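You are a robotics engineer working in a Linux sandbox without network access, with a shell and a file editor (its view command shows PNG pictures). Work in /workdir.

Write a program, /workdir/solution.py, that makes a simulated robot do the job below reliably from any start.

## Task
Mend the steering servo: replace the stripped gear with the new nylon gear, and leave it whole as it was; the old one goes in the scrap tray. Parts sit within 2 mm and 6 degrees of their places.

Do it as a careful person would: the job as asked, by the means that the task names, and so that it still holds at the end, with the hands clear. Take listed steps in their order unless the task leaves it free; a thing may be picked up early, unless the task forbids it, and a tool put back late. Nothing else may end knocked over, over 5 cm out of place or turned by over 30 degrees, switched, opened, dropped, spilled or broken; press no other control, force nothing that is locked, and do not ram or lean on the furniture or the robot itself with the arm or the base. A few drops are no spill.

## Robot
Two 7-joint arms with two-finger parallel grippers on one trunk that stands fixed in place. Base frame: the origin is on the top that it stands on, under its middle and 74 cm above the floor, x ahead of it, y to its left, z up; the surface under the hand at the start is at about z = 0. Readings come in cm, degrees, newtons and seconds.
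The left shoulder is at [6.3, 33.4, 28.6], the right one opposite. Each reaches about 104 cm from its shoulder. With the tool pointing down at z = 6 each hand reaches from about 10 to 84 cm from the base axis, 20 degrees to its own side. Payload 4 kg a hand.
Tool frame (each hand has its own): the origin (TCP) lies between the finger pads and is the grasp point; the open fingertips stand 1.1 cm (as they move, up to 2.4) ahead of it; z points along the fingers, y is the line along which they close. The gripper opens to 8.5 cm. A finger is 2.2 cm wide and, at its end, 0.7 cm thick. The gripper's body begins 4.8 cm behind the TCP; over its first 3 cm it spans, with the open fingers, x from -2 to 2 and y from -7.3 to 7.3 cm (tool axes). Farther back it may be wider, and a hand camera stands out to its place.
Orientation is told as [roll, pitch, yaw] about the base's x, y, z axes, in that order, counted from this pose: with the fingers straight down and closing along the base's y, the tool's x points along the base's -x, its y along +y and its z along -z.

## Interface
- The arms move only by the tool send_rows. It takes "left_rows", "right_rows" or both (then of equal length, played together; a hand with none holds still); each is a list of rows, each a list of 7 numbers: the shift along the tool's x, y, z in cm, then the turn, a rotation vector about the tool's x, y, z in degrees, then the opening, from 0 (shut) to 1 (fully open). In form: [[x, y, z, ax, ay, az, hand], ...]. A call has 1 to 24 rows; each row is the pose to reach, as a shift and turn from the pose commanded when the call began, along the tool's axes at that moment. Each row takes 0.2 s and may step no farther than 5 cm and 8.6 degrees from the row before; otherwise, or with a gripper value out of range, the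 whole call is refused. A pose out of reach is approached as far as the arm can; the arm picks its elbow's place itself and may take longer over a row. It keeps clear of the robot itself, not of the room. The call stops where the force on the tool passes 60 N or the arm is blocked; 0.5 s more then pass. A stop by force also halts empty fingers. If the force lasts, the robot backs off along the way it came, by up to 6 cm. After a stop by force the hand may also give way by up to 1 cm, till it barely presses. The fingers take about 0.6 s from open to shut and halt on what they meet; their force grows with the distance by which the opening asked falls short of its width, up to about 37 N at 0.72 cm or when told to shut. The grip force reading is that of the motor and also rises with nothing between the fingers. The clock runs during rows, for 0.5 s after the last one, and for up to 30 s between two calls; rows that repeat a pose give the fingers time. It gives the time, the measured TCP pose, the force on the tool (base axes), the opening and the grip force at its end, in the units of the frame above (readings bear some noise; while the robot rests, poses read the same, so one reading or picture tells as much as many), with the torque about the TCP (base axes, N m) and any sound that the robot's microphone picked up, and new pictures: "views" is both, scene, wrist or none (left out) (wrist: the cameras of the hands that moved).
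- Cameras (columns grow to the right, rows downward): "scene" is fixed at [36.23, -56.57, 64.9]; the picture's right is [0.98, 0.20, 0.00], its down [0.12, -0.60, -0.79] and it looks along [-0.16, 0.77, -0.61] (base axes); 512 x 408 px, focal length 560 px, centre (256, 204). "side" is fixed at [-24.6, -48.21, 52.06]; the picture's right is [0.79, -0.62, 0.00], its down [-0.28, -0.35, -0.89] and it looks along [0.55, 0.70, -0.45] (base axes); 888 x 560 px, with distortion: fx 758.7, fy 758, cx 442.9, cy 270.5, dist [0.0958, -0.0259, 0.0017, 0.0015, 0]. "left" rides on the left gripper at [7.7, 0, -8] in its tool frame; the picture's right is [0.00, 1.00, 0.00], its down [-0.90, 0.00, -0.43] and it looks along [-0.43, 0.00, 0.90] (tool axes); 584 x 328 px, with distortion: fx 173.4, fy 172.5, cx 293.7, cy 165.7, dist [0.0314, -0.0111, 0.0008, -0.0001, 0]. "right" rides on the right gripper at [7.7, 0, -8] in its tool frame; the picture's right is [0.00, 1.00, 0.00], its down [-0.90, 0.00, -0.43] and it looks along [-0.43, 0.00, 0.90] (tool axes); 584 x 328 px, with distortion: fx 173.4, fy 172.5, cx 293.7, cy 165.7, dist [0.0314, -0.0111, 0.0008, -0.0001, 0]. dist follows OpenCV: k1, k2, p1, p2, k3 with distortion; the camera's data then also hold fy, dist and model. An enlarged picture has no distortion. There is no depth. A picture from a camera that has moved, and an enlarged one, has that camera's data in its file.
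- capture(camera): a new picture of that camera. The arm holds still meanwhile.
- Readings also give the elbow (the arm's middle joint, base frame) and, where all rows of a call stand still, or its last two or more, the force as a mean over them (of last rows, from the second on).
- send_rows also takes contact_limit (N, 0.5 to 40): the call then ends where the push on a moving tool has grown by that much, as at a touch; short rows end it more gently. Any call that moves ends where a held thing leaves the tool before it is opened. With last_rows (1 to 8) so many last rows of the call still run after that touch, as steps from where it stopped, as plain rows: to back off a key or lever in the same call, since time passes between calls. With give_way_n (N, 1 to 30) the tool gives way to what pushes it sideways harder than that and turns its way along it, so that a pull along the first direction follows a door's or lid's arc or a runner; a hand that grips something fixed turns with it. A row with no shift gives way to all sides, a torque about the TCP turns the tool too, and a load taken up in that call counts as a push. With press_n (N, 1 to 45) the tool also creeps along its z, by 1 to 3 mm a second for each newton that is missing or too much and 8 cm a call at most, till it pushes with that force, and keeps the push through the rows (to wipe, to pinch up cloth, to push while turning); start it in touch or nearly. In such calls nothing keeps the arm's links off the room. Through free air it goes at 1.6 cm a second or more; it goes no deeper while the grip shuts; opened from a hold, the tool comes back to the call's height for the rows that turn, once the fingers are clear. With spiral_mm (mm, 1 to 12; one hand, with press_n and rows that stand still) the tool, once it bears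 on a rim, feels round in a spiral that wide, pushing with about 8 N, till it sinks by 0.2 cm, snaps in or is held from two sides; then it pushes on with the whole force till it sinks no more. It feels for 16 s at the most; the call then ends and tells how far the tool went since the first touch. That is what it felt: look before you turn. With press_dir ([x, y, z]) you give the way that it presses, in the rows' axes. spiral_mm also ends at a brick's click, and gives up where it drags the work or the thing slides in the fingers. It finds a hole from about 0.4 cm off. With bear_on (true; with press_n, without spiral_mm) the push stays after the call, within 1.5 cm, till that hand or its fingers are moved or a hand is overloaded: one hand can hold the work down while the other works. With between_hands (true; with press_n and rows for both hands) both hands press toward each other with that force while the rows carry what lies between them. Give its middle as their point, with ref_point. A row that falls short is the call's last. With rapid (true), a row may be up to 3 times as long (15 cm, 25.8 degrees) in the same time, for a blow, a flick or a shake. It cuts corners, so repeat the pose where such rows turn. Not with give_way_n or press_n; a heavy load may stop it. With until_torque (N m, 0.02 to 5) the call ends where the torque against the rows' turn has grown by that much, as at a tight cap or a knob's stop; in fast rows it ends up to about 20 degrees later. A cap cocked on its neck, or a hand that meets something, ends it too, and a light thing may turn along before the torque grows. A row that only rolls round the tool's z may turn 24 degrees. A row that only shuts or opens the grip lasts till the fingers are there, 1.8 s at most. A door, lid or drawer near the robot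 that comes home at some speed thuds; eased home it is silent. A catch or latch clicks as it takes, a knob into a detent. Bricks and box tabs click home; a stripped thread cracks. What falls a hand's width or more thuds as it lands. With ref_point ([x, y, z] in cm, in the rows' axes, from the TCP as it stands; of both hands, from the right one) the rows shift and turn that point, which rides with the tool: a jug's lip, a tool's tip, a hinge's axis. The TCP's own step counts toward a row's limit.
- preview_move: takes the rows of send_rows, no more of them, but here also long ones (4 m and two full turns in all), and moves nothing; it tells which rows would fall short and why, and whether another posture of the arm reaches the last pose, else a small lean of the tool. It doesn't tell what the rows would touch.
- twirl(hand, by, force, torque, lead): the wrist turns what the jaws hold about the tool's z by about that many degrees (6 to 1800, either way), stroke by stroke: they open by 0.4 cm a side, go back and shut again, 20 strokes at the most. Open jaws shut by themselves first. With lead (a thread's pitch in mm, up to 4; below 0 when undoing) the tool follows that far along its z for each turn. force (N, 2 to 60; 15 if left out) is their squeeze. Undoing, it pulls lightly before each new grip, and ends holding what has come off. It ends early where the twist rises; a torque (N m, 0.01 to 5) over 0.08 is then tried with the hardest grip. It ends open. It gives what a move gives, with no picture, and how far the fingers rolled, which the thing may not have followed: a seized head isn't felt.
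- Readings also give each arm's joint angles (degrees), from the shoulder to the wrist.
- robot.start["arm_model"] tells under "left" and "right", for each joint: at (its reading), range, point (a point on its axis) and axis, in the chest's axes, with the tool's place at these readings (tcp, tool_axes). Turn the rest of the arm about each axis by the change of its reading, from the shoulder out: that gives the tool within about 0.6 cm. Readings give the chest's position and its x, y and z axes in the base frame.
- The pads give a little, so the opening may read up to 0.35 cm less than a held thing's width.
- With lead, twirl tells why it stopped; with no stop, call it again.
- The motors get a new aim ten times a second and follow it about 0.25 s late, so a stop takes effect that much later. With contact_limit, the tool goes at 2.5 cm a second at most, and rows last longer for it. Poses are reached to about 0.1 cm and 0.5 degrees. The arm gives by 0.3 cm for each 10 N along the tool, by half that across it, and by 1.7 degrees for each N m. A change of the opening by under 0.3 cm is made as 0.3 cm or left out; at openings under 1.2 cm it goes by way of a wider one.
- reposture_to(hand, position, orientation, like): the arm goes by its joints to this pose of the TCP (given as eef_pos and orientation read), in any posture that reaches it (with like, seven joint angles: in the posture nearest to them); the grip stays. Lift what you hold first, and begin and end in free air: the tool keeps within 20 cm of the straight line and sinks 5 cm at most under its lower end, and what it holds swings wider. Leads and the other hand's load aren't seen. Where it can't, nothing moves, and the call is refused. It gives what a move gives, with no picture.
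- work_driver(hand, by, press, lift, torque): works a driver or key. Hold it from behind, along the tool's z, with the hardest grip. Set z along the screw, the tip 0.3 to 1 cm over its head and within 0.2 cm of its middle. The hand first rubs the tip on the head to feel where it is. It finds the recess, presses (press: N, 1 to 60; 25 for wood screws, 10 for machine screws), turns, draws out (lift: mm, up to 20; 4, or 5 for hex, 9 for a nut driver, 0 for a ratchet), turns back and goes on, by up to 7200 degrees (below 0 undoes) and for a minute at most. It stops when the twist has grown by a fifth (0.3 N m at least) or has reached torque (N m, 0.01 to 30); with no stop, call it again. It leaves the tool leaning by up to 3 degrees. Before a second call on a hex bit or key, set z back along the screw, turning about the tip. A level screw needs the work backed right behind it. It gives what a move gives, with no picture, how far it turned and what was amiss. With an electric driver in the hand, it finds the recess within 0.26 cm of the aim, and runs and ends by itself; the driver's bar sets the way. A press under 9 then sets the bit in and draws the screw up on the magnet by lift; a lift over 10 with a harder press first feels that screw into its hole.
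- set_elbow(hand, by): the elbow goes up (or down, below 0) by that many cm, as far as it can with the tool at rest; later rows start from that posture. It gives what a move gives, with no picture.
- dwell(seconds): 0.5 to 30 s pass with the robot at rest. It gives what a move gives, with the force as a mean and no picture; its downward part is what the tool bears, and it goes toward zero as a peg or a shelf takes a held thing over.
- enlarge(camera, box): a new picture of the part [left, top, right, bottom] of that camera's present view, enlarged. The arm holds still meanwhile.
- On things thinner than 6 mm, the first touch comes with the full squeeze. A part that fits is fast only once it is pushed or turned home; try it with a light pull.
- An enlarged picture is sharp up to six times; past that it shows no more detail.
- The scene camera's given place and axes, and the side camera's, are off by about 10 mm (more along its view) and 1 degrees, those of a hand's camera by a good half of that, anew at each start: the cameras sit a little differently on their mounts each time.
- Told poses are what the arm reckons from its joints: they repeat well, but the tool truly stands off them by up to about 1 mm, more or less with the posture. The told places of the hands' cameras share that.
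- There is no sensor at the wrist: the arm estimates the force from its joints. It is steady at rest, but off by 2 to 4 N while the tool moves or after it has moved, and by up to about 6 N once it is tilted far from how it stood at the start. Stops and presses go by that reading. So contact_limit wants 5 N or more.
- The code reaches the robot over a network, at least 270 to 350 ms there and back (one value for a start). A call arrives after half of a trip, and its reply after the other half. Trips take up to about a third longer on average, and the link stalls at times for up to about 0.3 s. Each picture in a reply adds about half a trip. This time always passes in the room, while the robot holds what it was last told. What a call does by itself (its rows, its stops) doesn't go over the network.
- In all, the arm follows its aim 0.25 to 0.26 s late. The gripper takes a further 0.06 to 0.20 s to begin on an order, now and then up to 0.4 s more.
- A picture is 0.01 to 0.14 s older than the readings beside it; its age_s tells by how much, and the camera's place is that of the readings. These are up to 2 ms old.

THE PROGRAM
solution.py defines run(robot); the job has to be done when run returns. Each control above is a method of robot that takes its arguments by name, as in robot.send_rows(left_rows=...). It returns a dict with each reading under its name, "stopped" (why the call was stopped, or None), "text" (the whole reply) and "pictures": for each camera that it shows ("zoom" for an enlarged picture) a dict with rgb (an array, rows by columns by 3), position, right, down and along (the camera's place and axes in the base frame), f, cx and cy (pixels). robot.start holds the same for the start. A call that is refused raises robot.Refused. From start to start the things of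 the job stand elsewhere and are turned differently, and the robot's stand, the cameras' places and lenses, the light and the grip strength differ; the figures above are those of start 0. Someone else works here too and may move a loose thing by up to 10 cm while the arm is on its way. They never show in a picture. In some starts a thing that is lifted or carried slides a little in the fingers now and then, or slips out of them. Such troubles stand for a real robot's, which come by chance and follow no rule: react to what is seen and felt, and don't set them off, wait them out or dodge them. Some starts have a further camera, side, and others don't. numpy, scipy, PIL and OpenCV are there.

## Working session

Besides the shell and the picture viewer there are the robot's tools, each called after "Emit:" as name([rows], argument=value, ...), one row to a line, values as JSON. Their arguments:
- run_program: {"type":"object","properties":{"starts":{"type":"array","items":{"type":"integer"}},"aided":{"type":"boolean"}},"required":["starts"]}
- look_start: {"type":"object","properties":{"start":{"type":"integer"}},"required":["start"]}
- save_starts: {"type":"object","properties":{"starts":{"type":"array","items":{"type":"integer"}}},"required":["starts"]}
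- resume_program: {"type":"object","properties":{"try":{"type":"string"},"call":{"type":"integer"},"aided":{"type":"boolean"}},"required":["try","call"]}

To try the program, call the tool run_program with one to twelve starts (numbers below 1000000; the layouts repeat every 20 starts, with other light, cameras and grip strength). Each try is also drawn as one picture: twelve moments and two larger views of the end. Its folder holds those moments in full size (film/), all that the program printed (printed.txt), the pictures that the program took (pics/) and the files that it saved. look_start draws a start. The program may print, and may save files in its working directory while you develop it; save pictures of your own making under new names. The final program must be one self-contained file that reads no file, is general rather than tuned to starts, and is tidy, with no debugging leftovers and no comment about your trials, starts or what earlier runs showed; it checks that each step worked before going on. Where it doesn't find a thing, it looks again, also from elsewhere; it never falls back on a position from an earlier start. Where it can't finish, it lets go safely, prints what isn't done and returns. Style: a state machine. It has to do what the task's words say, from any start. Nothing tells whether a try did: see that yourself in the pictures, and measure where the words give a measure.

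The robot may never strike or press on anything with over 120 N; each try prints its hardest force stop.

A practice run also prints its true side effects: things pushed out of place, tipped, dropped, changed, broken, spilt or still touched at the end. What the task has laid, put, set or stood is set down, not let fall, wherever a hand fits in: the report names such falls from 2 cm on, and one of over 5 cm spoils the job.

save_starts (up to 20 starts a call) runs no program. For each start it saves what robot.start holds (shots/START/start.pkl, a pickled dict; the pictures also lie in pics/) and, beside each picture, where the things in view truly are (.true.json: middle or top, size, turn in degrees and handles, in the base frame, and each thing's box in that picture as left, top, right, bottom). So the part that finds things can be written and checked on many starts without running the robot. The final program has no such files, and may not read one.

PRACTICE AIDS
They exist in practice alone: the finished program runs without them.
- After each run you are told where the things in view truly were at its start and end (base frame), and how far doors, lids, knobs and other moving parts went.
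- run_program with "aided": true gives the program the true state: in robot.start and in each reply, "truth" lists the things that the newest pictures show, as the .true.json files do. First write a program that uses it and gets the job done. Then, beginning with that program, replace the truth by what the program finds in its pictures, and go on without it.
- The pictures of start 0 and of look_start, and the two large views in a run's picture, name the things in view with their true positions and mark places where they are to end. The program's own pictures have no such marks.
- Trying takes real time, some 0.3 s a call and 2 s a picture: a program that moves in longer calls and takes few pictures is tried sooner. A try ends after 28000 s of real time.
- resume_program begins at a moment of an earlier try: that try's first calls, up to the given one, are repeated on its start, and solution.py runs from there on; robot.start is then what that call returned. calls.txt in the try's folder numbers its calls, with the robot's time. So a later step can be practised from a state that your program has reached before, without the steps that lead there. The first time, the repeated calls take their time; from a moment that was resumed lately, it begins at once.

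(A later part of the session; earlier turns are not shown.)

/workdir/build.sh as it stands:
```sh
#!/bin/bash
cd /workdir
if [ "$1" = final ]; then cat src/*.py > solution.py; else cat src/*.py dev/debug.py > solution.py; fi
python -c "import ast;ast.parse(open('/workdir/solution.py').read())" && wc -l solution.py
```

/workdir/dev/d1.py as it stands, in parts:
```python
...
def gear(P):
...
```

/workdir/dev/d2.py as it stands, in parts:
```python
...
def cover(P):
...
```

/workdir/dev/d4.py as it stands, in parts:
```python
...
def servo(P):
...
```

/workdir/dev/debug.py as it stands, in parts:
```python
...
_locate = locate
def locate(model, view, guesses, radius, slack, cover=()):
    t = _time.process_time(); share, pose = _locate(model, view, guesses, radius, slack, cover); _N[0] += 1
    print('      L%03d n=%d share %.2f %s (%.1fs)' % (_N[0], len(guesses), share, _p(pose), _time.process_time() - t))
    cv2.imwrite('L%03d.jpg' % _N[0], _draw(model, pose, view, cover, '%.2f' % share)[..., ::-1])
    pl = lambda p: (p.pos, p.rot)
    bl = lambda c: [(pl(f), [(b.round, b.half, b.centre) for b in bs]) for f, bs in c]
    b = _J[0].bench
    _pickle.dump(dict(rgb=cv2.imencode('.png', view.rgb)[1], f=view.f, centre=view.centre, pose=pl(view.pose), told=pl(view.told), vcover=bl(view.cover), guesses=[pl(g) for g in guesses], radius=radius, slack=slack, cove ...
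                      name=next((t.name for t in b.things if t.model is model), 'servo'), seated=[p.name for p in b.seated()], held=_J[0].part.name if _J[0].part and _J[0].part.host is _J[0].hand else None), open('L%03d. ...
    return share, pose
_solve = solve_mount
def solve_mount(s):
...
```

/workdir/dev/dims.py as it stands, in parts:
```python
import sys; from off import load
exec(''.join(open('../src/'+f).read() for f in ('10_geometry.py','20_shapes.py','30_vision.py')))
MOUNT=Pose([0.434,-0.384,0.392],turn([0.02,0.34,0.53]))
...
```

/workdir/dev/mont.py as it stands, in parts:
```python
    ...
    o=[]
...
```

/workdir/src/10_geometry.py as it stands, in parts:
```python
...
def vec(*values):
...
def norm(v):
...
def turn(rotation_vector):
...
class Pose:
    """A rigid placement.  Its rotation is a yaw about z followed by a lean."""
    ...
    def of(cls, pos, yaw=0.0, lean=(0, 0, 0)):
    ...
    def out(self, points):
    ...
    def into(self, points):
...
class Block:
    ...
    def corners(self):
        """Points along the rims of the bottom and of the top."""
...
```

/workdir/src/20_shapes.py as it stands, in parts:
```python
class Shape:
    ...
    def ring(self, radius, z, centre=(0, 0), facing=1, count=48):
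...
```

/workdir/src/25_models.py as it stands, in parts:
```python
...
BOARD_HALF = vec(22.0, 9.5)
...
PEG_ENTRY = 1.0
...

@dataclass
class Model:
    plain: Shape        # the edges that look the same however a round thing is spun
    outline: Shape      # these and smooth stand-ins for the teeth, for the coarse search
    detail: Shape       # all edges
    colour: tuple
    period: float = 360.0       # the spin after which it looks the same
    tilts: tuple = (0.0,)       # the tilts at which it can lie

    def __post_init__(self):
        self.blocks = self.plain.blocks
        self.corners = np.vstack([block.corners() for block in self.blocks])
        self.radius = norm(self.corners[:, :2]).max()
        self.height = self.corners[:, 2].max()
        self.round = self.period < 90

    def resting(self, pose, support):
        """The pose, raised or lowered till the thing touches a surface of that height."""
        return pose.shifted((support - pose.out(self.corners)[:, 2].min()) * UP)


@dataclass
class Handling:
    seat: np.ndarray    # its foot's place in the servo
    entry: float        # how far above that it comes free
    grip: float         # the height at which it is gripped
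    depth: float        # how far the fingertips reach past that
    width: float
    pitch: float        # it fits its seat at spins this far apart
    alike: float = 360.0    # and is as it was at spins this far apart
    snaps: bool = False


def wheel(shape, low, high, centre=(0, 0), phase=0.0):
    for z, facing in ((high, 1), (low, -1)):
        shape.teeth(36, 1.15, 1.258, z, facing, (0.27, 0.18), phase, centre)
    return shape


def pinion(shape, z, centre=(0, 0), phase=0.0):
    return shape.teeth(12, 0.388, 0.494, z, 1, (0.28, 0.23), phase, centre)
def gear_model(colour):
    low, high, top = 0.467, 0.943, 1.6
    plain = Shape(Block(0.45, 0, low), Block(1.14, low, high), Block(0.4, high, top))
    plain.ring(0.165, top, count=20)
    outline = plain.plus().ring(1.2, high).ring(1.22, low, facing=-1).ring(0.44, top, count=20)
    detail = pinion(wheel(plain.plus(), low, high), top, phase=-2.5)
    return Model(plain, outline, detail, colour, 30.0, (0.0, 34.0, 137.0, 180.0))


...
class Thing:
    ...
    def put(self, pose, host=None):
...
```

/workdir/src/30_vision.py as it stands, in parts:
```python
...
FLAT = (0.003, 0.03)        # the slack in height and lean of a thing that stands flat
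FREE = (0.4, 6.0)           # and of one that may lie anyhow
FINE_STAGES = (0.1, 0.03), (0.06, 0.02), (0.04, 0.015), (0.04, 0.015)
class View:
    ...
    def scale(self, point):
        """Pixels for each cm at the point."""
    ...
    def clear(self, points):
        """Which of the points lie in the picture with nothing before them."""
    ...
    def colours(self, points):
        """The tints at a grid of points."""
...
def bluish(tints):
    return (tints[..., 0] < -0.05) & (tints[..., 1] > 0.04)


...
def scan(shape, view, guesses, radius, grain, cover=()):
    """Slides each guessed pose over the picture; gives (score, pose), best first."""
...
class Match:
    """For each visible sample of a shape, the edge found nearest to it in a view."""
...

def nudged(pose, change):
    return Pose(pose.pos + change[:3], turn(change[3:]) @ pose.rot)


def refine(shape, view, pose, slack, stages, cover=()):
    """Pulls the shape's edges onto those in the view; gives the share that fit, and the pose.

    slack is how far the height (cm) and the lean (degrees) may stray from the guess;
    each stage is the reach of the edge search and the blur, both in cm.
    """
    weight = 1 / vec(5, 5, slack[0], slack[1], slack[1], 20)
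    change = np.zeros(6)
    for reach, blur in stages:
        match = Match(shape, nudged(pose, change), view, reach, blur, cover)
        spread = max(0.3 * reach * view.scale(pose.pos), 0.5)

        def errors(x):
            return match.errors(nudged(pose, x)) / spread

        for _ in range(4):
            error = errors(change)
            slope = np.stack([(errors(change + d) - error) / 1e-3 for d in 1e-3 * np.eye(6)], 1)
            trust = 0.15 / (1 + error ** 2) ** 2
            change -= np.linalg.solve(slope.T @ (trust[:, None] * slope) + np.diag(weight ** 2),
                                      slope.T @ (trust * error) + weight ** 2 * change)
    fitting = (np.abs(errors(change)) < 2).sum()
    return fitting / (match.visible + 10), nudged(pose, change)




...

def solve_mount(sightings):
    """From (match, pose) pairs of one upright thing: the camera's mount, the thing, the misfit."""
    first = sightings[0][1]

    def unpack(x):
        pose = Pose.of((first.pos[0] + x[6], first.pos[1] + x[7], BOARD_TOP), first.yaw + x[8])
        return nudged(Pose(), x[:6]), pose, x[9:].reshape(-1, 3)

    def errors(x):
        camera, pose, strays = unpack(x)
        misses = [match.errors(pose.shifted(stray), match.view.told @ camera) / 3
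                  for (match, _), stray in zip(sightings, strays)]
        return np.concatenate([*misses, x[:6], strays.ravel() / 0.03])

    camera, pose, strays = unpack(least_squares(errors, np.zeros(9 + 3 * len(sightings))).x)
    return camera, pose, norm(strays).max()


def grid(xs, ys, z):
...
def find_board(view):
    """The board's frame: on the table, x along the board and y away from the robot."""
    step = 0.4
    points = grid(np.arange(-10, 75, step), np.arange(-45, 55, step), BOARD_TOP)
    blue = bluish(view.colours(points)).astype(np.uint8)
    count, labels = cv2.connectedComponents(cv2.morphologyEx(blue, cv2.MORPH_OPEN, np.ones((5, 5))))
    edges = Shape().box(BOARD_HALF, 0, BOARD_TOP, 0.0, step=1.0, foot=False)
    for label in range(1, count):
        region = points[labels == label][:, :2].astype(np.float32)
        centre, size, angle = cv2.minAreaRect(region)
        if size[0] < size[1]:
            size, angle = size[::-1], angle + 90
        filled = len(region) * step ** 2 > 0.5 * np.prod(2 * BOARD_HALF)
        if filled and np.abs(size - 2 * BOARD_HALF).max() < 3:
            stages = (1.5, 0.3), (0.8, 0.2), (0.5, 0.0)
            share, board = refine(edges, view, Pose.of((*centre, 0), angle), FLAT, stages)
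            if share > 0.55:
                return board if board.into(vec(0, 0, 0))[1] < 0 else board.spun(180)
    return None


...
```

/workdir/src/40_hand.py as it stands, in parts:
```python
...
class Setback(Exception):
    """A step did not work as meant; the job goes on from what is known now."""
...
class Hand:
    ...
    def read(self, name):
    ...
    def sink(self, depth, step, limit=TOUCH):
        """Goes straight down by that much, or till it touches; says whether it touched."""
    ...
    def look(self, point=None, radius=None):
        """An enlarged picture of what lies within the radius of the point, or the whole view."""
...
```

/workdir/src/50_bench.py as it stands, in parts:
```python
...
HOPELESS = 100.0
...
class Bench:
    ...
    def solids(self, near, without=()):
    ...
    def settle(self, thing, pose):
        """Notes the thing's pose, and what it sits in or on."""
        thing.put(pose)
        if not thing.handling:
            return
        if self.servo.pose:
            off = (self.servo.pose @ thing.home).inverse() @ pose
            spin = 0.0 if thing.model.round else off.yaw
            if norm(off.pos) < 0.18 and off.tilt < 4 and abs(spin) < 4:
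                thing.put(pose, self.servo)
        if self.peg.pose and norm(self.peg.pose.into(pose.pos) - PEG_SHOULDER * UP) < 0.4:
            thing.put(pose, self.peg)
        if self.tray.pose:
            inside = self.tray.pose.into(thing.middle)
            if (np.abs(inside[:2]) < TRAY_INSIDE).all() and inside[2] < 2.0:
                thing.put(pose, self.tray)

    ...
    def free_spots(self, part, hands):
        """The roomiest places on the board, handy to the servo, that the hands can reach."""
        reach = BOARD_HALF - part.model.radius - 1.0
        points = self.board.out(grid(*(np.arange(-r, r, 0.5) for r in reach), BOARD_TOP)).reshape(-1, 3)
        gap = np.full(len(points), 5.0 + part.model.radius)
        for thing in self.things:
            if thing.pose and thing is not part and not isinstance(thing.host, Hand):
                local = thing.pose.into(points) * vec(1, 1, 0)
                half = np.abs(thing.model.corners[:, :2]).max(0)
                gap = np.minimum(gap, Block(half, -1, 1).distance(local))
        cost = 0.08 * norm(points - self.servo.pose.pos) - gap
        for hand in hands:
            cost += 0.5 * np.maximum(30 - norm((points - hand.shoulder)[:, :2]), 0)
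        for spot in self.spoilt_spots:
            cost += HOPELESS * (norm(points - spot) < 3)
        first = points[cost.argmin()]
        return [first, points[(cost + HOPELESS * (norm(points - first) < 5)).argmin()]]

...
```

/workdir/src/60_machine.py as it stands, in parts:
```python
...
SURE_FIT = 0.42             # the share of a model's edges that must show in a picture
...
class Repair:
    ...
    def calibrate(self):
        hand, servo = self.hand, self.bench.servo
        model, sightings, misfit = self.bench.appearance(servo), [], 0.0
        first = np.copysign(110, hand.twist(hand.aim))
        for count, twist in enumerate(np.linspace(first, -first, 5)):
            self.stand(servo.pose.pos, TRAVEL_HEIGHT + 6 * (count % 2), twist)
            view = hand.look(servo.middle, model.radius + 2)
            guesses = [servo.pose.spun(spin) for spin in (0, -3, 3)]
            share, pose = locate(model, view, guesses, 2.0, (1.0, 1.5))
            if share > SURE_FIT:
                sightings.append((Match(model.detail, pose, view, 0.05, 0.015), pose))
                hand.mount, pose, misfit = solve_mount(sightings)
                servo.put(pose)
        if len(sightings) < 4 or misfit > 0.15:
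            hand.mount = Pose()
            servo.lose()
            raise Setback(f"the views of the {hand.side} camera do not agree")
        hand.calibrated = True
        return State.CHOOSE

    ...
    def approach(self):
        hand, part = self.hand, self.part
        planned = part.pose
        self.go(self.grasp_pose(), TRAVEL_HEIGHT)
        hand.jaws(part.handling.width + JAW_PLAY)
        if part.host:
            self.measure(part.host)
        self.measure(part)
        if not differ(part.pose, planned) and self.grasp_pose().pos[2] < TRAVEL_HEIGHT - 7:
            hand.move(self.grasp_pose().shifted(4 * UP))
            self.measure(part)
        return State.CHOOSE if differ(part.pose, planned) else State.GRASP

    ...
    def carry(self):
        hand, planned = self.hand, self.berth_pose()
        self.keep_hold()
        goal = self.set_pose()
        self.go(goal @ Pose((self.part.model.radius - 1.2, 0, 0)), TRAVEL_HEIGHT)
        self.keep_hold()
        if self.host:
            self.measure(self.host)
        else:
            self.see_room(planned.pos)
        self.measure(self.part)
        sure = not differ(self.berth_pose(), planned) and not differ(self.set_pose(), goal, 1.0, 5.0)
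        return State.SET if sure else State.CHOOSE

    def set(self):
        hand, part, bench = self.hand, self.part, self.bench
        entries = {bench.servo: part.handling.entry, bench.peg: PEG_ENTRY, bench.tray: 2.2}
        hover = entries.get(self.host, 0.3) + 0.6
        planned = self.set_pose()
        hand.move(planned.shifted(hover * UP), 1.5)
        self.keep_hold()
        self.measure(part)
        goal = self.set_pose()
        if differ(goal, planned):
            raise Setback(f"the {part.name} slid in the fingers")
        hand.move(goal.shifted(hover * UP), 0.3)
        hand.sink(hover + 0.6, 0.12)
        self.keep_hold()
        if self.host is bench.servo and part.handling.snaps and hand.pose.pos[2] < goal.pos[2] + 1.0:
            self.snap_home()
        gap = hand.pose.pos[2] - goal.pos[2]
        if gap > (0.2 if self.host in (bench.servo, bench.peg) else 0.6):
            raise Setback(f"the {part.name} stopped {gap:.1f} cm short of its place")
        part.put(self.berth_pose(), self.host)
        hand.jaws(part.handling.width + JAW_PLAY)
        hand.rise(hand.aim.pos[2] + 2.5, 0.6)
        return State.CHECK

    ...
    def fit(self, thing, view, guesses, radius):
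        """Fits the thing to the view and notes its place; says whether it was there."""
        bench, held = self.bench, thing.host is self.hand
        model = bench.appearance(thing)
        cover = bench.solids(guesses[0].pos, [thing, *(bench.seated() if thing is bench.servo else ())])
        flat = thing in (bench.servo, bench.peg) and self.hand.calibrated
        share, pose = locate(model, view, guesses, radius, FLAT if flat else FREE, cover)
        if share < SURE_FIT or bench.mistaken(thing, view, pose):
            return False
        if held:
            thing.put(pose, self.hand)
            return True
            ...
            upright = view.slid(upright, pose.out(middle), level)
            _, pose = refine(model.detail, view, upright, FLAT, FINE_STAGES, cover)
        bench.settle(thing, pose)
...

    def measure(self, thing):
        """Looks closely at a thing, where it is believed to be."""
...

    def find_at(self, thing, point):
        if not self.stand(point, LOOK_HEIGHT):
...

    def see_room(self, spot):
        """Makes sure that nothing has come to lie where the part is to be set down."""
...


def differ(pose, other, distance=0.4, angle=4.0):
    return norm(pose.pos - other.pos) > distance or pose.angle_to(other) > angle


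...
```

View /tmp/m.png

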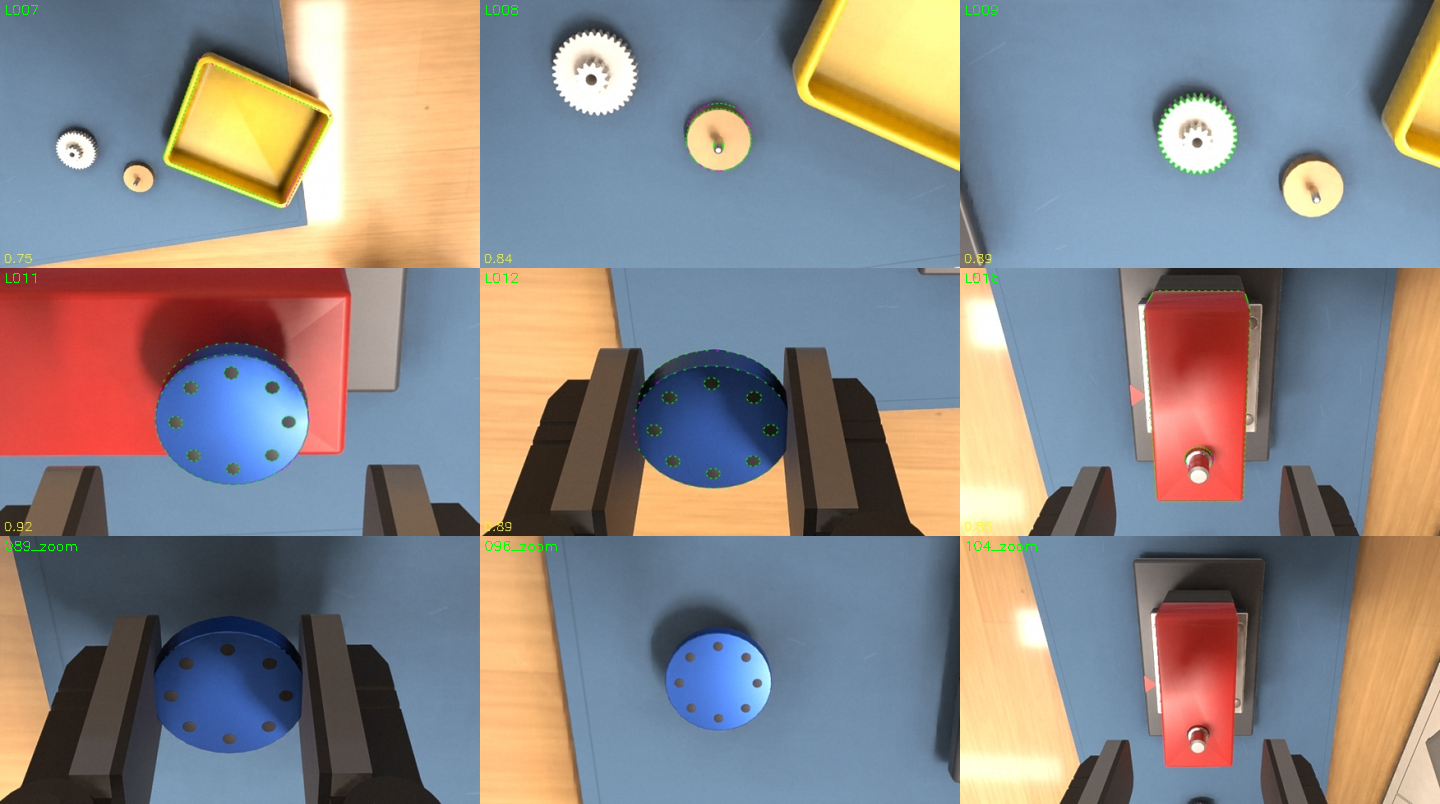

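```bash
cd /workdir/runs/010_start2 && python ../../dev/mont.py /tmp/m.png 3 480 pics/114_zoom.png pics/120_zoom.png pics/125_zoom.png pics/131_zoom.png pics/154_zoom.png L017.jpg
```

```text
(no output)
```

View /tmp/m.png

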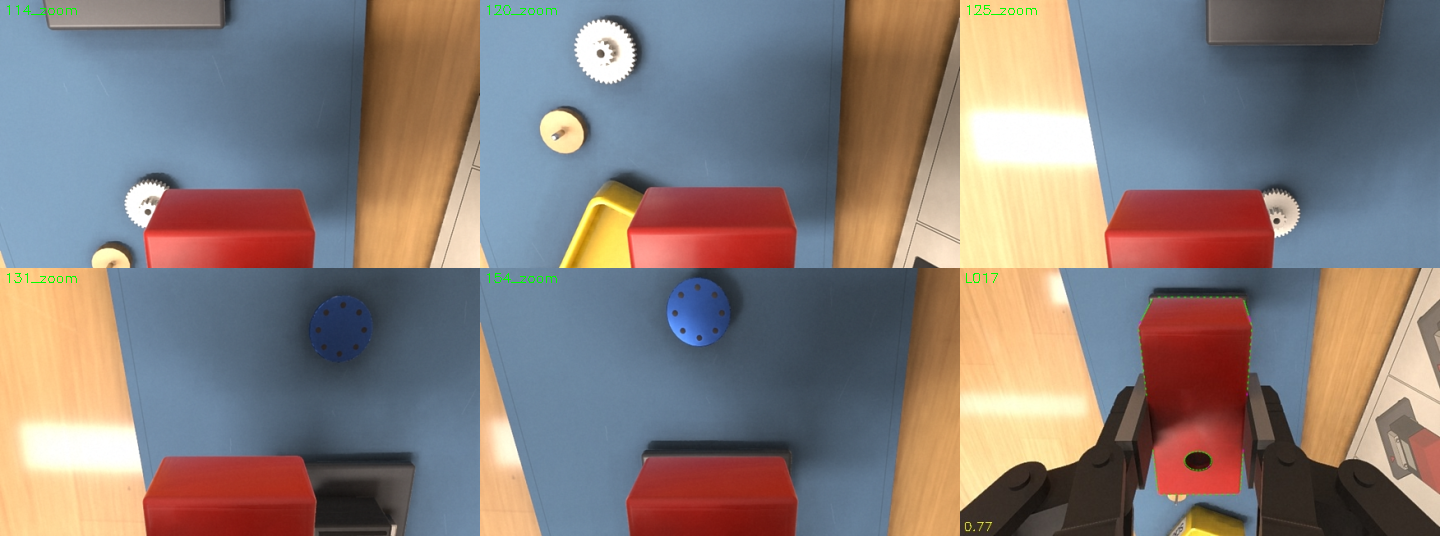

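```bash
cd /workdir && cat > dev/ed.py <<'E'
def sub(p, old, new, n=1):
    p='/workdir/src/'+p if not p.startswith('/') else p
    s=open(p).read()
    assert s.count(old)>=1, (p, old)
    assert n==0 or s.count(old)==n, (p, s.count(old), old)
    open(p,'w').write(s.replace(old,new))
def between(p, a, b, new):
    p='/workdir/src/'+p if not p.startswith('/') else p
    s=open(p).read(); i=s.index(a); j=s.index(b,i+1) if b else len(s)
    open(p,'w').write(s[:i]+new+s[j:])
E
python - <<'E'
import sys; sys.path.insert(0,'/workdir/dev')
from ed import *
between('30_vision.py','def nudged(','def solve_mount','''@dataclass
class Fit:
    pose: Pose = None
    fitting: int = 0        # so many of the visible edge samples lie on an edge in the picture
    visible: int = 0

    @property
    def share(self):
        return self.fitting / (self.visible + 10)

    @property
    def merit(self):
        return self.fitting * self.share


def nudged(pose, change):
    return Pose(pose.pos + change[:3], turn(change[3:]) @ pose.rot)


def refine(shape, view, pose, slack, stages, cover=()):
    """Pulls the shape's edges onto those in the view.

    slack is how far the height (cm) and the lean (degrees) may stray from the guess;
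    each stage is the reach of the edge search and the blur, both in cm.
    """
    weight = 1 / vec(5, 5, slack[0], slack[1], slack[1], 20)
    change = np.zeros(6)
    for reach, blur in stages:
        match = Match(shape, nudged(pose, change), view, reach, blur, cover)
        spread = max(0.3 * reach * view.scale(pose.pos), 0.5)

        def errors(x):
            return match.errors(nudged(pose, x)) / spread

        for _ in range(4):
            error = errors(change)
            slope = np.stack([(errors(change + d) - error) / 1e-3 for d in 1e-3 * np.eye(6)], 1)
            trust = 0.15 / (1 + error ** 2) ** 2
            change -= np.linalg.solve(slope.T @ (trust[:, None] * slope) + np.diag(weight ** 2),
                                      slope.T @ (trust * error) + weight ** 2 * change)
    return Fit(nudged(pose, change), (np.abs(errors(change)) < 2).sum(), match.visible)


def locate(model, view, guesses, radius, slack, cover=()):
    """The best fit of the model near one of the guessed poses."""
    grain, fits = max(0.09, 0.04 * model.radius), [Fit()]
    found = [pose for _, pose in scan(model.outline, view, guesses, radius, grain, cover)]
    for pose in found[:3] + [pose for pose in found[3:] if pose.tilt < 1][:2]:
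        stages = (4 * grain, grain), (2 * grain, grain), (0.15, 0.08)
        pose = refine(model.outline, view, pose, slack, stages, cover).pose
        spins = np.unique(np.linspace(-0.5, 0.5, 21) * model.period * model.round)
        spun = [pose.spun(spin) for spin in spins]
        for _, pose in scan(model.detail, view, spun, 0.35, 0.03, cover)[:1]:
            fits.append(refine(model.detail, view, pose, slack, FINE_STAGES, cover))
    return max(fits, key=lambda fit: fit.merit)


''')
sub('30_vision.py','''            share, board = refine(edges, view, Pose.of((*centre, 0), angle), FLAT, stages)
            if share > 0.55:
                return board if board.into(vec(0, 0, 0))[1] < 0 else board.spun(180)''','''            fit = refine(edges, view, Pose.of((*centre, 0), angle), FLAT, stages)
            if fit.share > 0.55:
                return fit.pose.spun(180 * (fit.pose.into(vec(0, 0, 0))[1] > 0))''')
sub('30_vision.py','return (tints[..., 0] < -0.05) & (tints[..., 1] > 0.04)','return (tints[..., 0] < -0.05) & (tints[..., 1] > 0.04) & (tints[..., 1] < 0.42)')
sub('25_models.py','''    plain.ring(0.165, top, count=20)
''','''    plain.ring(0.165, top, count=20).ring(0.165, 0, facing=-1, count=20)
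''')
sub('60_machine.py','''            share, pose = locate(model, view, guesses, 2.0, (1.0, 1.5))
            if share > SURE_FIT:
                sightings.append((Match(model.detail, pose, view, 0.05, 0.015), pose))''','''            fit = locate(model, view, guesses, 2.0, (1.0, 1.5))
            if fit.share > SURE_FIT:
                sightings.append((Match(model.detail, fit.pose, view, 0.05, 0.015), fit.pose))''')
sub('60_machine.py','''        share, pose = locate(model, view, guesses, radius, FLAT if flat else FREE, cover)
        if share < SURE_FIT or''','''        fit = locate(model, view, guesses, radius, FLAT if flat else FREE, cover)
        pose = fit.pose
        if fit.share < SURE_FIT or''')
sub('60_machine.py','_, pose = refine(model.detail, view, upright, FLAT, FINE_STAGES, cover)','pose = refine(model.detail, view, upright, FLAT, FINE_STAGES, cover).pose')
between('60_machine.py','    def see_room(','def differ','''    def see_room(self, berth):
        """Makes sure that nothing has come to lie where the part is to be set down."""
        bench, step = self.bench, 0.2
        view = self.hand.look(berth.pos, self.part.model.radius + 2.0)
        view.cover = [*view.cover, *bench.solids(berth.pos)]
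        half = self.part.model.corners[:, :2].max(0) + 0.5
        points = berth.out(grid(*(np.arange(-h, h, step) for h in half), 0.0))
        shown = view.clear(points.reshape(-1, 3)).reshape(points.shape[:2])
        if (~bluish(view.colours(points)))[shown].sum() * step ** 2 > 1.5:
            bench.spoilt_spots.append(berth.pos)
            raise Setback("the spot on the board is not free")


''')
sub('60_machine.py','self.see_room(planned.pos)','self.see_room(planned)')
sub('60_machine.py','''        entries = {bench.servo: part.handling.entry, bench.peg: PEG_ENTRY, bench.tray: 2.2}
        hover = entries.get(self.host, 0.3) + 0.6''','''        entries = {bench.servo: part.handling.entry, bench.peg: PEG_ENTRY}
        hover = entries.get(self.host, 2.4) + 0.6''')
sub('50_bench.py','''        cost = 0.08 * norm(points - self.servo.pose.pos) - gap
''','''        cost = 0.08 * norm(points - self.servo.pose.pos) - gap + HOPELESS * (gap < part.model.radius)
''')
sub('50_bench.py','reach = BOARD_HALF - part.model.radius - 1.0','reach = BOARD_HALF - part.model.radius - 1.5')
sub('/workdir/dev/debug.py','share, pose = _locate(model, view, guesses, radius, slack, cover);','fit = _locate(model, view, guesses, radius, slack, cover); share, pose = fit.share, fit.pose;')
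sub('/workdir/dev/debug.py','    return share, pose\n','    return fit\n')
E
./build.sh
```

```text
1569 solution.py
```

Emit:
run_program(starts=[2])

```text
start 2: the program ran to its end; ended at 340 s after 290 calls; force stops 0; side effects: none; picture: runs/011_start2/film.png
truly, at the start (base frame, cm): steering servo middle [39.9, 14.8, 4.2], turned -132.0 degrees; nylon gear middle [30.4, 4.8, 1.9], turned 139.0 degrees; gear cover middle [40.0, 14.9, 6.5], turned -132.0 degrees; blue servo horn middle [38.7, 13.5, 8.5], turned -132.0 degrees; scrap tray top [23.0, -3.4, 1.5], turned -162.0 degrees; leaflet middle [49.5, -11.4, 13.3], turned -137.0 degrees; teal club t-shirt middle [69.5, 43.9, 4.3], its own corners (two of the hem, then the upper outer ends) [[77.9, 53.2, 0.9], [69.2, 41.3, 0.2], [69.0, 58.2, 0.3], [79.7, 45.3, 0.1]], the middle of its top edge [58.3, 36.7, 1.1], 13% lying open; scrap tray middle [23.0, -3.4, 2.4], turned -162.0 degrees; repair board middle [36.0, 10.3, 1.4], turned -129.0 degrees
truly, at the end (base frame, cm): steering servo middle [39.8, 14.8, 4.2], turned -132.0 degrees; brass gear middle [40.9, 16.0, 6.0], turned -132.0 degrees; nylon gear middle [30.4, 4.9, 1.9], turned 139.0 degrees; output gear middle [26.2, 4.0, 3.3], turned -118.0 degrees; gear cover middle [31.2, -0.7, 2.4], turned -132.0 degrees; blue servo horn middle [47.9, 23.7, 1.8], turned -132.0 degrees; stripped gear middle [39.8, 14.8, 6.3], turned -132.0 degrees; scrap tray top [23.0, -3.4, 1.5], turned -162.0 degrees; scrap tray middle [23.0, -3.4, 2.4], turned -162.0 degrees; repair board middle [36.0, 10.3, 1.4], turned -129.0 degrees; leaflet middle [49.5, -11.4, 13.3], turned -137.0 degrees
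1  3.98 10.98] yaw -110.4 tilt 0.4 (0.1s)
         output gear in hand: [-0.34 -0.02 -3.01] yaw 2.0 tilt 0.1 [ 0.07 -0.05  0.  ]
 219.0 SET right output gear -> peg
      L058 n=1 share 0.77 [26.28  3.89  3.18] yaw -113.4 tilt 0.2 (0.1s)
         output gear in hand: [-0.37 -0.01 -2.98] yaw 2.2 tilt 0.2 [ 0.18  0.14 -0.  ]
      send {'contact_limit': 6.0} at [26.06  3.64  4.63] err [0.01 0.05 0.65] F [-0.3 -0.6  3.3] w 2.29 ["stopped in row 16 (right hand): the force on the tool changed by as much as was asked; the commanded pose now lies on the row's line, as far along as the tool got"]
 231.9 CHECK right output gear -> peg
      L059 n=1 share 0.12 [25.48  3.36  1.1 ] yaw -6.3 tilt 0.0 (0.1s)
      L060 n=1 share 0.14 [25.64  3.26  1.1 ] yaw 0.0 tilt 0.0 (0.0s)
CHECK: the peg is not where it was
 233.6 RECOVER right output gear -> peg
 235.7 SEARCH right peg -> peg
      L061 n=1 share 0.15 [25.64  3.67  1.1 ] yaw -0.6 tilt 0.0 (0.1s)
      L062 n=1 share 0.09 [17.49 -3.68  1.1 ] yaw 0.0 tilt 0.0 (0.0s)
      L063 n=1 share 0.04 [23.64 -9.18  1.1 ] yaw -0.0 tilt 0.0 (0.1s)
      L064 n=1 share 0.16 [16.03 -0.38  1.1 ] yaw -0.0 tilt 0.0 (0.0s)
      L065 n=1 share 0.12 [15.84 -0.3   1.1 ] yaw -0.0 tilt 0.0 (0.0s)
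      L066 n=1 share 0.08 [23.49  8.97  1.1 ] yaw -0.0 tilt 0.0 (0.1s)
      L067 n=1 share 0.08 [23.19  8.6   1.1 ] yaw 0.0 tilt 0.0 (0.1s)
      L068 n=1 share 0.05 [22.08  9.65  1.1 ] yaw 0.0 tilt 0.0 (0.1s)
      L069 n=1 share 0.05 [17.82  4.44  1.1 ] yaw -0.0 tilt 0.0 (0.1s)
      L070 n=1 share 0.14 [22.51 -8.48  1.1 ] yaw -0.0 tilt 0.0 (0.1s)
      L071 n=1 share 0.29 [26.17  3.9   1.1 ] yaw 2.8 tilt 0.0 (0.1s)
      L072 n=1 share 0.05 [21.36  8.76  1.1 ] yaw -0.0 tilt 0.0 (0.1s)
      L073 n=1 share 0.05 [16.61  3.05  1.1 ] yaw -0.0 tilt 0.0 (0.1s)
      L074 n=1 share 0.05 [33.27 -9.46  1.1 ] yaw -0.0 tilt 0.0 (0.0s)
      L075 n=1 share 0.09 [37.27 -4.6   1.1 ] yaw -0.0 tilt 0.0 (0.1s)
      L076 n=1 share 0.10 [22.25  7.42  1.1 ] yaw -0.0 tilt 0.0 (0.1s)
      L077 n=1 share 0.10 [16.15 -0.44  1.1 ] yaw -0.0 tilt 0.0 (0.0s)
      L078 n=1 share 0.04 [25.08 15.13  1.1 ] yaw -0.0 tilt 0.0 (0.1s)
      L079 n=1 share 0.04 [20.39 14.49  1.1 ] yaw 0.0 tilt 0.0 (0.1s)
SEARCH: the peg is nowhere to be seen
 337.7 FINISH right output gear -> peg
Not done: the stripped gear is not in the scrap tray; the nylon gear is not in the servo; the output gear is not in the servo; the gear cover is not in the servo; the servo horn is not in the servo
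```

```bash
cd /workdir/runs/011_start2 && sed -n '15,140p' printed.txt | cut -c1-200 | sed 's/the force on the tool changed.*//' | head -150
```

```text
      mount [ 0.35 -0.35  0.39] [0.14 0.64 0.23] [39.82 14.72  1.1 ] yaw -132.3 tilt 0.0 misfit 0.027
  40.1 SEARCH right scrap tray -> None
      L007 n=30 share 0.76 [22.96 -3.31  0.82] yaw 17.8 tilt 1.6 (0.2s)
  49.7 SEARCH right peg -> None
      L008 n=1 share 0.84 [26.18  3.92  1.1 ] yaw -5.8 tilt 0.0 (0.1s)
  58.7 SEARCH right nylon gear -> None
      L009 n=32 share 0.84 [30.4   4.73  1.22] yaw 2.4 tilt 1.0 (0.3s)
  67.0 PLAN right servo horn -> None
      grasp [38.67 13.46 10.59] yaw 137.7 tilt 0.0 berth [47.87 23.61  1.1 ] yaw -132.3 tilt 0.0 goal [47.87 23.61  3.8 ] yaw 137.7 tilt 0.0 (1.0s)
  67.0 APPROACH right servo horn -> None
      L010 n=1 share 0.83 [39.81 14.68  1.1 ] yaw -132.4 tilt 0.0 (0.1s)
      L011 n=1 share 0.93 [38.67 13.43  7.89] yaw -132.2 tilt 0.5 (0.1s)
         servo horn in servo: [ 1.69 -0.01  6.79] yaw 0.1 tilt 0.0 
  74.3 GRASP right servo horn -> None
      send {'contact_limit': 6.0} at [38.66 13.44 10.61] err [-0.01 -0.02  0.01] F [ 0.4 -0.2  1.5] w 3.63 
  84.6 CARRY right servo horn -> None
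      L012 n=1 share 0.88 [47.8  23.62 11.23] yaw -132.3 tilt 0.9 (0.1s)
         servo horn in hand: [-0.01  0.08 -2.72] yaw 90.0 tilt 0.8 [-0.58  0.51  0.  ]
  86.7 SET right servo horn -> None
      L013 n=1 share 0.88 [47.92 23.63  4.09] yaw -132.2 tilt 0.3 (0.1s)
         servo horn in hand: [-0.02  0.06 -2.76] yaw 90.0 tilt 0.8 [-0.58  0.5   0.  ]
      send {'contact_limit': 6.0} at [47.99 23.69  3.83] err [0.04 0.02 0.58] F [ 0.3 -0.1  2.2] w 2.6 ["stopped in row 11 (right hand): 
 103.0 CHECK right servo horn -> None
      L014 n=1 share 0.90 [47.88 23.64  1.08] yaw -132.3 tilt 0.4 (0.1s)
 104.6 PLAN right gear cover -> None
      grasp [39.95 14.83  7.98] yaw -132.4 tilt 0.0 berth [31.09 -0.77  1.1 ] yaw -132.4 tilt 0.0 goal [31.09 -0.77  3.9 ] yaw -132.4 tilt 0.0 (0.6s)
 104.6 APPROACH right gear cover -> None
      L015 n=1 share 0.78 [39.81 14.74  1.1 ] yaw -132.3 tilt 0.0 (0.1s)
      L016 n=1 share 0.83 [39.93 14.88  5.16] yaw -132.3 tilt 1.1 (0.1s)
         gear cover in servo: [-0.21 -0.01  4.08] yaw -0.1 tilt 0.0 
 111.1 GRASP right gear cover -> None
      send {'contact_limit': 6.0} at [39.85 14.91  7.97] err [-0.09  0.02 -0.01] F [ 0.1 -1.1  2.1] w 4.64 
      send  at [39.95 14.94 12.03] err [0.01 0.05 0.05] F [ 0.2 -0.6 -1.9] w 3.48 ['heard: pop']
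 124.1 CARRY right gear cover -> None
      L017 n=1 share 0.83 [28.99 -3.05 11.11] yaw -132.3 tilt 0.2 (0.1s)
         gear cover in hand: [-0.01 -0.   -2.91] yaw 0.3 tilt 0.1 [ 0.11  0.06 -0.  ]
 126.8 SET right gear cover -> None
      L018 n=1 share 0.83 [31.16 -0.73  4.14] yaw -132.4 tilt 0.2 (0.1s)
         gear cover in hand: [-0.   -0.   -2.88] yaw 0.3 tilt 0.3 [-0.09  0.3   0.  ]
      send {'contact_limit': 6.0} at [31.11 -0.72  3.89] err [-0.    0.03  0.5 ] F [-0.3 -0.8  3.9] w 3.48 ["stopped in row 11 (right hand): 
 143.2 CHECK right gear cover -> None
      L019 n=1 share 0.89 [31.11 -0.73  1.15] yaw -132.5 tilt 1.1 (0.1s)
 144.9 PLAN right output gear -> peg
      grasp [38.4  13.19  8.57] yaw -132.3 tilt 0.0 berth [26.18  3.92  1.6 ] yaw -112.3 tilt 0.0 goal [26.03  3.55  4.67] yaw -112.3 tilt 0.0 (1.0s)
 144.9 APPROACH right output gear -> peg
      L020 n=1 share 0.67 [39.75 14.7   1.1 ] yaw -132.1 tilt 0.0 (0.1s)
      L021 n=1 share 0.86 [38.64 13.49  5.53] yaw -128.7 tilt 0.1 (0.1s)
         output gear in servo: [ 1.65 -0.02  4.4 ] yaw 3.3 tilt 0.0 
 151.9 GRASP right output gear -> peg
      send {'contact_limit': 6.0} at [38.33 13.19  8.51] err [-0.05  0.02 -0.05] F [ 0.  -0.3  2.4] w 3.41 
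 162.8 CARRY right output gear -> peg
      L022 n=1 share 0.88 [26.24  3.92  1.1 ] yaw 3.4 tilt 0.0 (0.1s)
      L023 n=1 share 0.75 [26.14  3.92 10.9 ] yaw -110.3 tilt 0.2 (0.1s)
         output gear in hand: [-0.36  0.   -3.05] yaw 2.1 tilt 0.1 [-0.04  0.06  0.  ]
 165.0 PLAN right output gear -> peg
      grasp [25.99  3.58 13.95] yaw -112.4 tilt 0.1 berth [26.24  3.92  1.6 ] yaw -110.3 tilt 0.0 goal [26.1   3.59  4.65] yaw -112.4 tilt 0.1 (0.0s)
 165.0 CARRY right output gear -> peg
      L024 n=1 share 0.86 [26.2   3.94  1.1 ] yaw -1.2 tilt 0.0 (0.1s)
      L025 n=1 share 0.76 [26.21  3.94 10.98] yaw -110.3 tilt 0.2 (0.1s)
         output gear in hand: [-0.34 -0.05 -3.07] yaw 2.2 tilt 0.1 [ 0.06 -0.02  0.  ]
 167.8 PLAN right output gear -> peg
      grasp [26.12  3.6  14.05] yaw -112.5 tilt 0.1 berth [26.2   3.94  1.6 ] yaw -110.3 tilt 0.0 goal [26.12  3.6   4.67] yaw -112.5 tilt 0.1 (0.0s)
 167.8 CARRY right output gear -> peg
      L026 n=1 share 0.87 [26.21  3.92  1.1 ] yaw 10.8 tilt 0.0 (0.1s)
      L027 n=1 share 0.78 [26.32  4.03 10.98] yaw -110.4 tilt 0.3 (0.1s)
         output gear in hand: [-0.35 -0.02 -3.04] yaw 2.1 tilt 0.2 [-0.    0.18  0.  ]
 171.9 PLAN right output gear -> peg
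      grasp [26.19  3.7  14.02] yaw -112.5 tilt 0.1 berth [26.21  3.92  1.6 ] yaw -110.4 tilt 0.0 goal [26.1   3.6   4.64] yaw -112.5 tilt 0.2 (0.0s)
 171.9 CARRY right output gear -> peg
      L028 n=1 share 0.87 [26.21  3.93  1.1 ] yaw 21.9 tilt 0.0 (0.1s)
      L029 n=1 share 0.78 [26.21  3.97 10.97] yaw -110.4 tilt 0.4 (0.1s)
         output gear in hand: [-0.37 -0.03 -3.03] yaw 2.1 tilt 0.1 [ 0.03  0.1  -0.  ]
 176.0 PLAN right output gear -> peg
      grasp [26.12  3.62 14.  ] yaw -112.5 tilt 0.4 berth [26.21  3.93  1.6 ] yaw -110.4 tilt 0.0 goal [26.1   3.59  4.63] yaw -112.5 tilt 0.1 (0.0s)
 176.0 CARRY right output gear -> peg
      L030 n=1 share 0.85 [26.18  3.92  1.1 ] yaw 33.9 tilt 0.0 (0.1s)
      L031 n=1 share 0.76 [26.22  3.94 10.98] yaw -110.3 tilt 0.6 (0.1s)
         output gear in hand: [-0.35 -0.03 -3.01] yaw 2.2 tilt 0.2 [ 0.17 -0.04  0.  ]
 178.9 PLAN right output gear -> peg
      grasp [26.11  3.63 13.99] yaw -112.5 tilt 0.5 berth [26.18  3.92  1.6 ] yaw -110.3 tilt 0.0 goal [26.09  3.57  4.61] yaw -112.5 tilt 0.2 (0.0s)
 178.9 CARRY right output gear -> peg
      L032 n=1 share 0.85 [26.21  3.91  1.1 ] yaw 25.9 tilt 0.0 (0.1s)
      L033 n=1 share 0.76 [26.24  3.95 10.94] yaw -110.4 tilt 0.2 (0.1s)
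         output gear in hand: [-0.36 -0.02 -3.05] yaw 2.1 tilt 0.1 [ 0.05  0.04 -0.  ]
 181.6 PLAN right output gear -> peg
      grasp [26.11  3.61 13.99] yaw -112.5 tilt 0.1 berth [26.21  3.91  1.6 ] yaw -110.4 tilt 0.0 goal [26.09  3.58  4.65] yaw -112.5 tilt 0.1 (0.0s)
 181.6 CARRY right output gear -> peg
      L034 n=1 share 0.86 [26.21  3.91  1.1 ] yaw 16.0 tilt 0.0 (0.1s)
      L035 n=1 share 0.76 [26.24  3.95 10.95] yaw -110.3 tilt 0.3 (0.1s)
         output gear in hand: [-0.35 -0.01 -3.05] yaw 2.2 tilt 0.1 [ 0.07  0.09 -0.  ]
 184.3 PLAN right output gear -> peg
      grasp [26.11  3.62 13.99] yaw -112.5 tilt 0.1 berth [26.21  3.91  1.6 ] yaw -110.3 tilt 0.0 goal [26.09  3.58  4.65] yaw -112.5 tilt 0.1 (0.0s)
 184.3 CARRY right output gear -> peg
      L036 n=1 share 0.85 [26.19  3.94  1.1 ] yaw 27.0 tilt 0.0 (0.1s)
      L037 n=1 share 0.76 [26.21  3.99 10.97] yaw -110.4 tilt 0.4 (0.1s)
         output gear in hand: [-0.38 -0.05 -3.01] yaw 2.0 tilt 0.1 [ 0.04  0.12 -0.  ]
 187.2 PLAN right output gear -> peg
      grasp [26.13  3.62 13.98] yaw -112.4 tilt 0.4 berth [26.19  3.94  1.6 ] yaw -110.4 tilt 0.0 goal [26.09  3.58  4.61] yaw -112.4 tilt 0.1 (0.0s)
 187.2 CARRY right output gear -> peg
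      L038 n=1 share 0.85 [26.2   3.94  1.1 ] yaw 19.4 tilt 0.0 (0.1s)
      L039 n=1 share 0.78 [26.21  3.99 10.97] yaw -110.4 tilt 0.4 (0.1s)
         output gear in hand: [-0.39 -0.03 -3.  ] yaw 2.1 tilt 0.1 [ 0.08  0.04 -0.  ]
 190.0 PLAN right output gear -> peg
      grasp [26.12  3.62 13.98] yaw -112.5 tilt 0.4 berth [26.2   3.94  1.6 ] yaw -110.4 tilt 0.0 goal [26.09  3.57  4.6 ] yaw -112.5 tilt 0.1 (0.0s)
 190.0 CARRY right output gear -> peg
      L040 n=1 share 0.85 [26.21  3.91  1.1 ] yaw 9.7 tilt 0.0 (0.1s)
      L041 n=1 share 0.76 [26.24  3.94 10.92] yaw -110.3 tilt 0.2 (0.1s)
         output gear in hand: [-0.34 -0.01 -3.05] yaw 2.2 tilt 0.1 [ 0.02  0.1  -0.  ]
 192.8 PLAN right output gear -> peg
      grasp [26.11  3.62 13.97] yaw -112.5 tilt 0.1 berth [26.21  3.91  1.6 ] yaw -110.3 tilt 0.0 goal [26.09  3.59  4.65] yaw -112.5 tilt 0.1 (0.0s)
 192.8 CARRY right output gear -> peg
      L042 n=1 share 0.85 [26.21  3.9   1.1 ] yaw 1.3 tilt 0.0 (0.1s)
      L043 n=1 share 0.76 [26.24  3.94 10.91] yaw -110.4 tilt 0.3 (0.1s)
         output gear in hand: [-0.34 -0.01 -3.06] yaw 2.1 tilt 0.1 [ 0.03  0.11 -0.  ]
 195.6 PLAN right output gear -> peg
      grasp [26.11  3.62 13.97] yaw -112.5 tilt 0.1 berth [26.21  3.9   1.6 ] yaw -110.4 tilt 0.0 goal [26.09  3.59  4.66] yaw -112.5 tilt 0.1 (0.0s)
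 195.6 CARRY right output gear -> peg
      L044 n=1 share 0.85 [26.21  3.9   1.1 ] yaw 14.0 tilt 0.0 (0.1s)
      L045 n=1 share 0.77 [26.24  3.94 10.91] yaw -110.3 tilt 0.2 (0.1s)
         output gear in hand: [-0.34 -0.02 -3.06] yaw 2.2 tilt 0.1 [ 0.03  0.1  -0.  ]
 198.5 PLAN right output gear -> peg
      grasp [26.12  3.62 13.97] yaw -112.5 tilt 0.1 berth [26.21  3.9   1.6 ] yaw -110.3 tilt 0.0 goal [26.1   3.59  4.66] yaw -112.5 tilt 0.1 (0.0s)
 198.5 CARRY right output gear -> peg
      L046 n=1 share 0.85 [26.21  3.93  1.1 ] yaw 7.4 tilt 0.0 (0.1s)
      L047 n=1 share 0.75 [26.21  4.03 11.02] yaw -110.4 tilt 0.3 (0.1s)
         output gear in hand: [-0.37 -0.04 -3.05] yaw 2.0 tilt 0.1 [ 0.11 -0.01  0.  ]
```

```bash
cd /workdir && python - <<'E'
import sys; sys.path.insert(0,'/workdir/dev')
from ed import *
sub('50_bench.py','''        thing.put(pose)
        if not thing.handling:
            return
''','''        thing.put(Pose(pose.pos) if thing is self.peg else pose)
        if not thing.handling:
            return
''')
sub('60_machine.py','''        if part.host:
            self.measure(part.host)
        self.measure(part)
''','''        self.measure_with_host(part)
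''')
sub('60_machine.py','''        if self.host:
            self.measure(self.host)
        self.measure(self.part)
        if self.host and''','''        self.measure_with_host(self.part)
        if self.host and''')
sub('60_machine.py','''    def find_at(self''','''    def measure_with_host(self, part):
        """Measures a part, after what it sits in; the peg cannot be seen under its gear."""
        if part.host and part.host is not self.bench.peg:
            self.measure(part.host)
        self.measure(part)

    def find_at(self''')
sub('50_bench.py','''        cost = 0.08 * norm(points''','''        if part is self.horn and self.cover.host is self.servo:
            reserved = self.free_spots(self.cover, hands)[0]
            gap = np.minimum(gap, norm(points - reserved) - self.cover.model.radius)
        cost = 0.08 * norm(points''')
sub('60_machine.py','''        hand.sink(hover + 0.6, 0.12)
''','''        if self.host in entries or not hand.sink(hover - 0.5, 0.3):
            hand.sink(hand.aim.pos[2] - goal.pos[2] + 0.6, 0.12)
''')
E
./build.sh
```

```text
1575 solution.py
```

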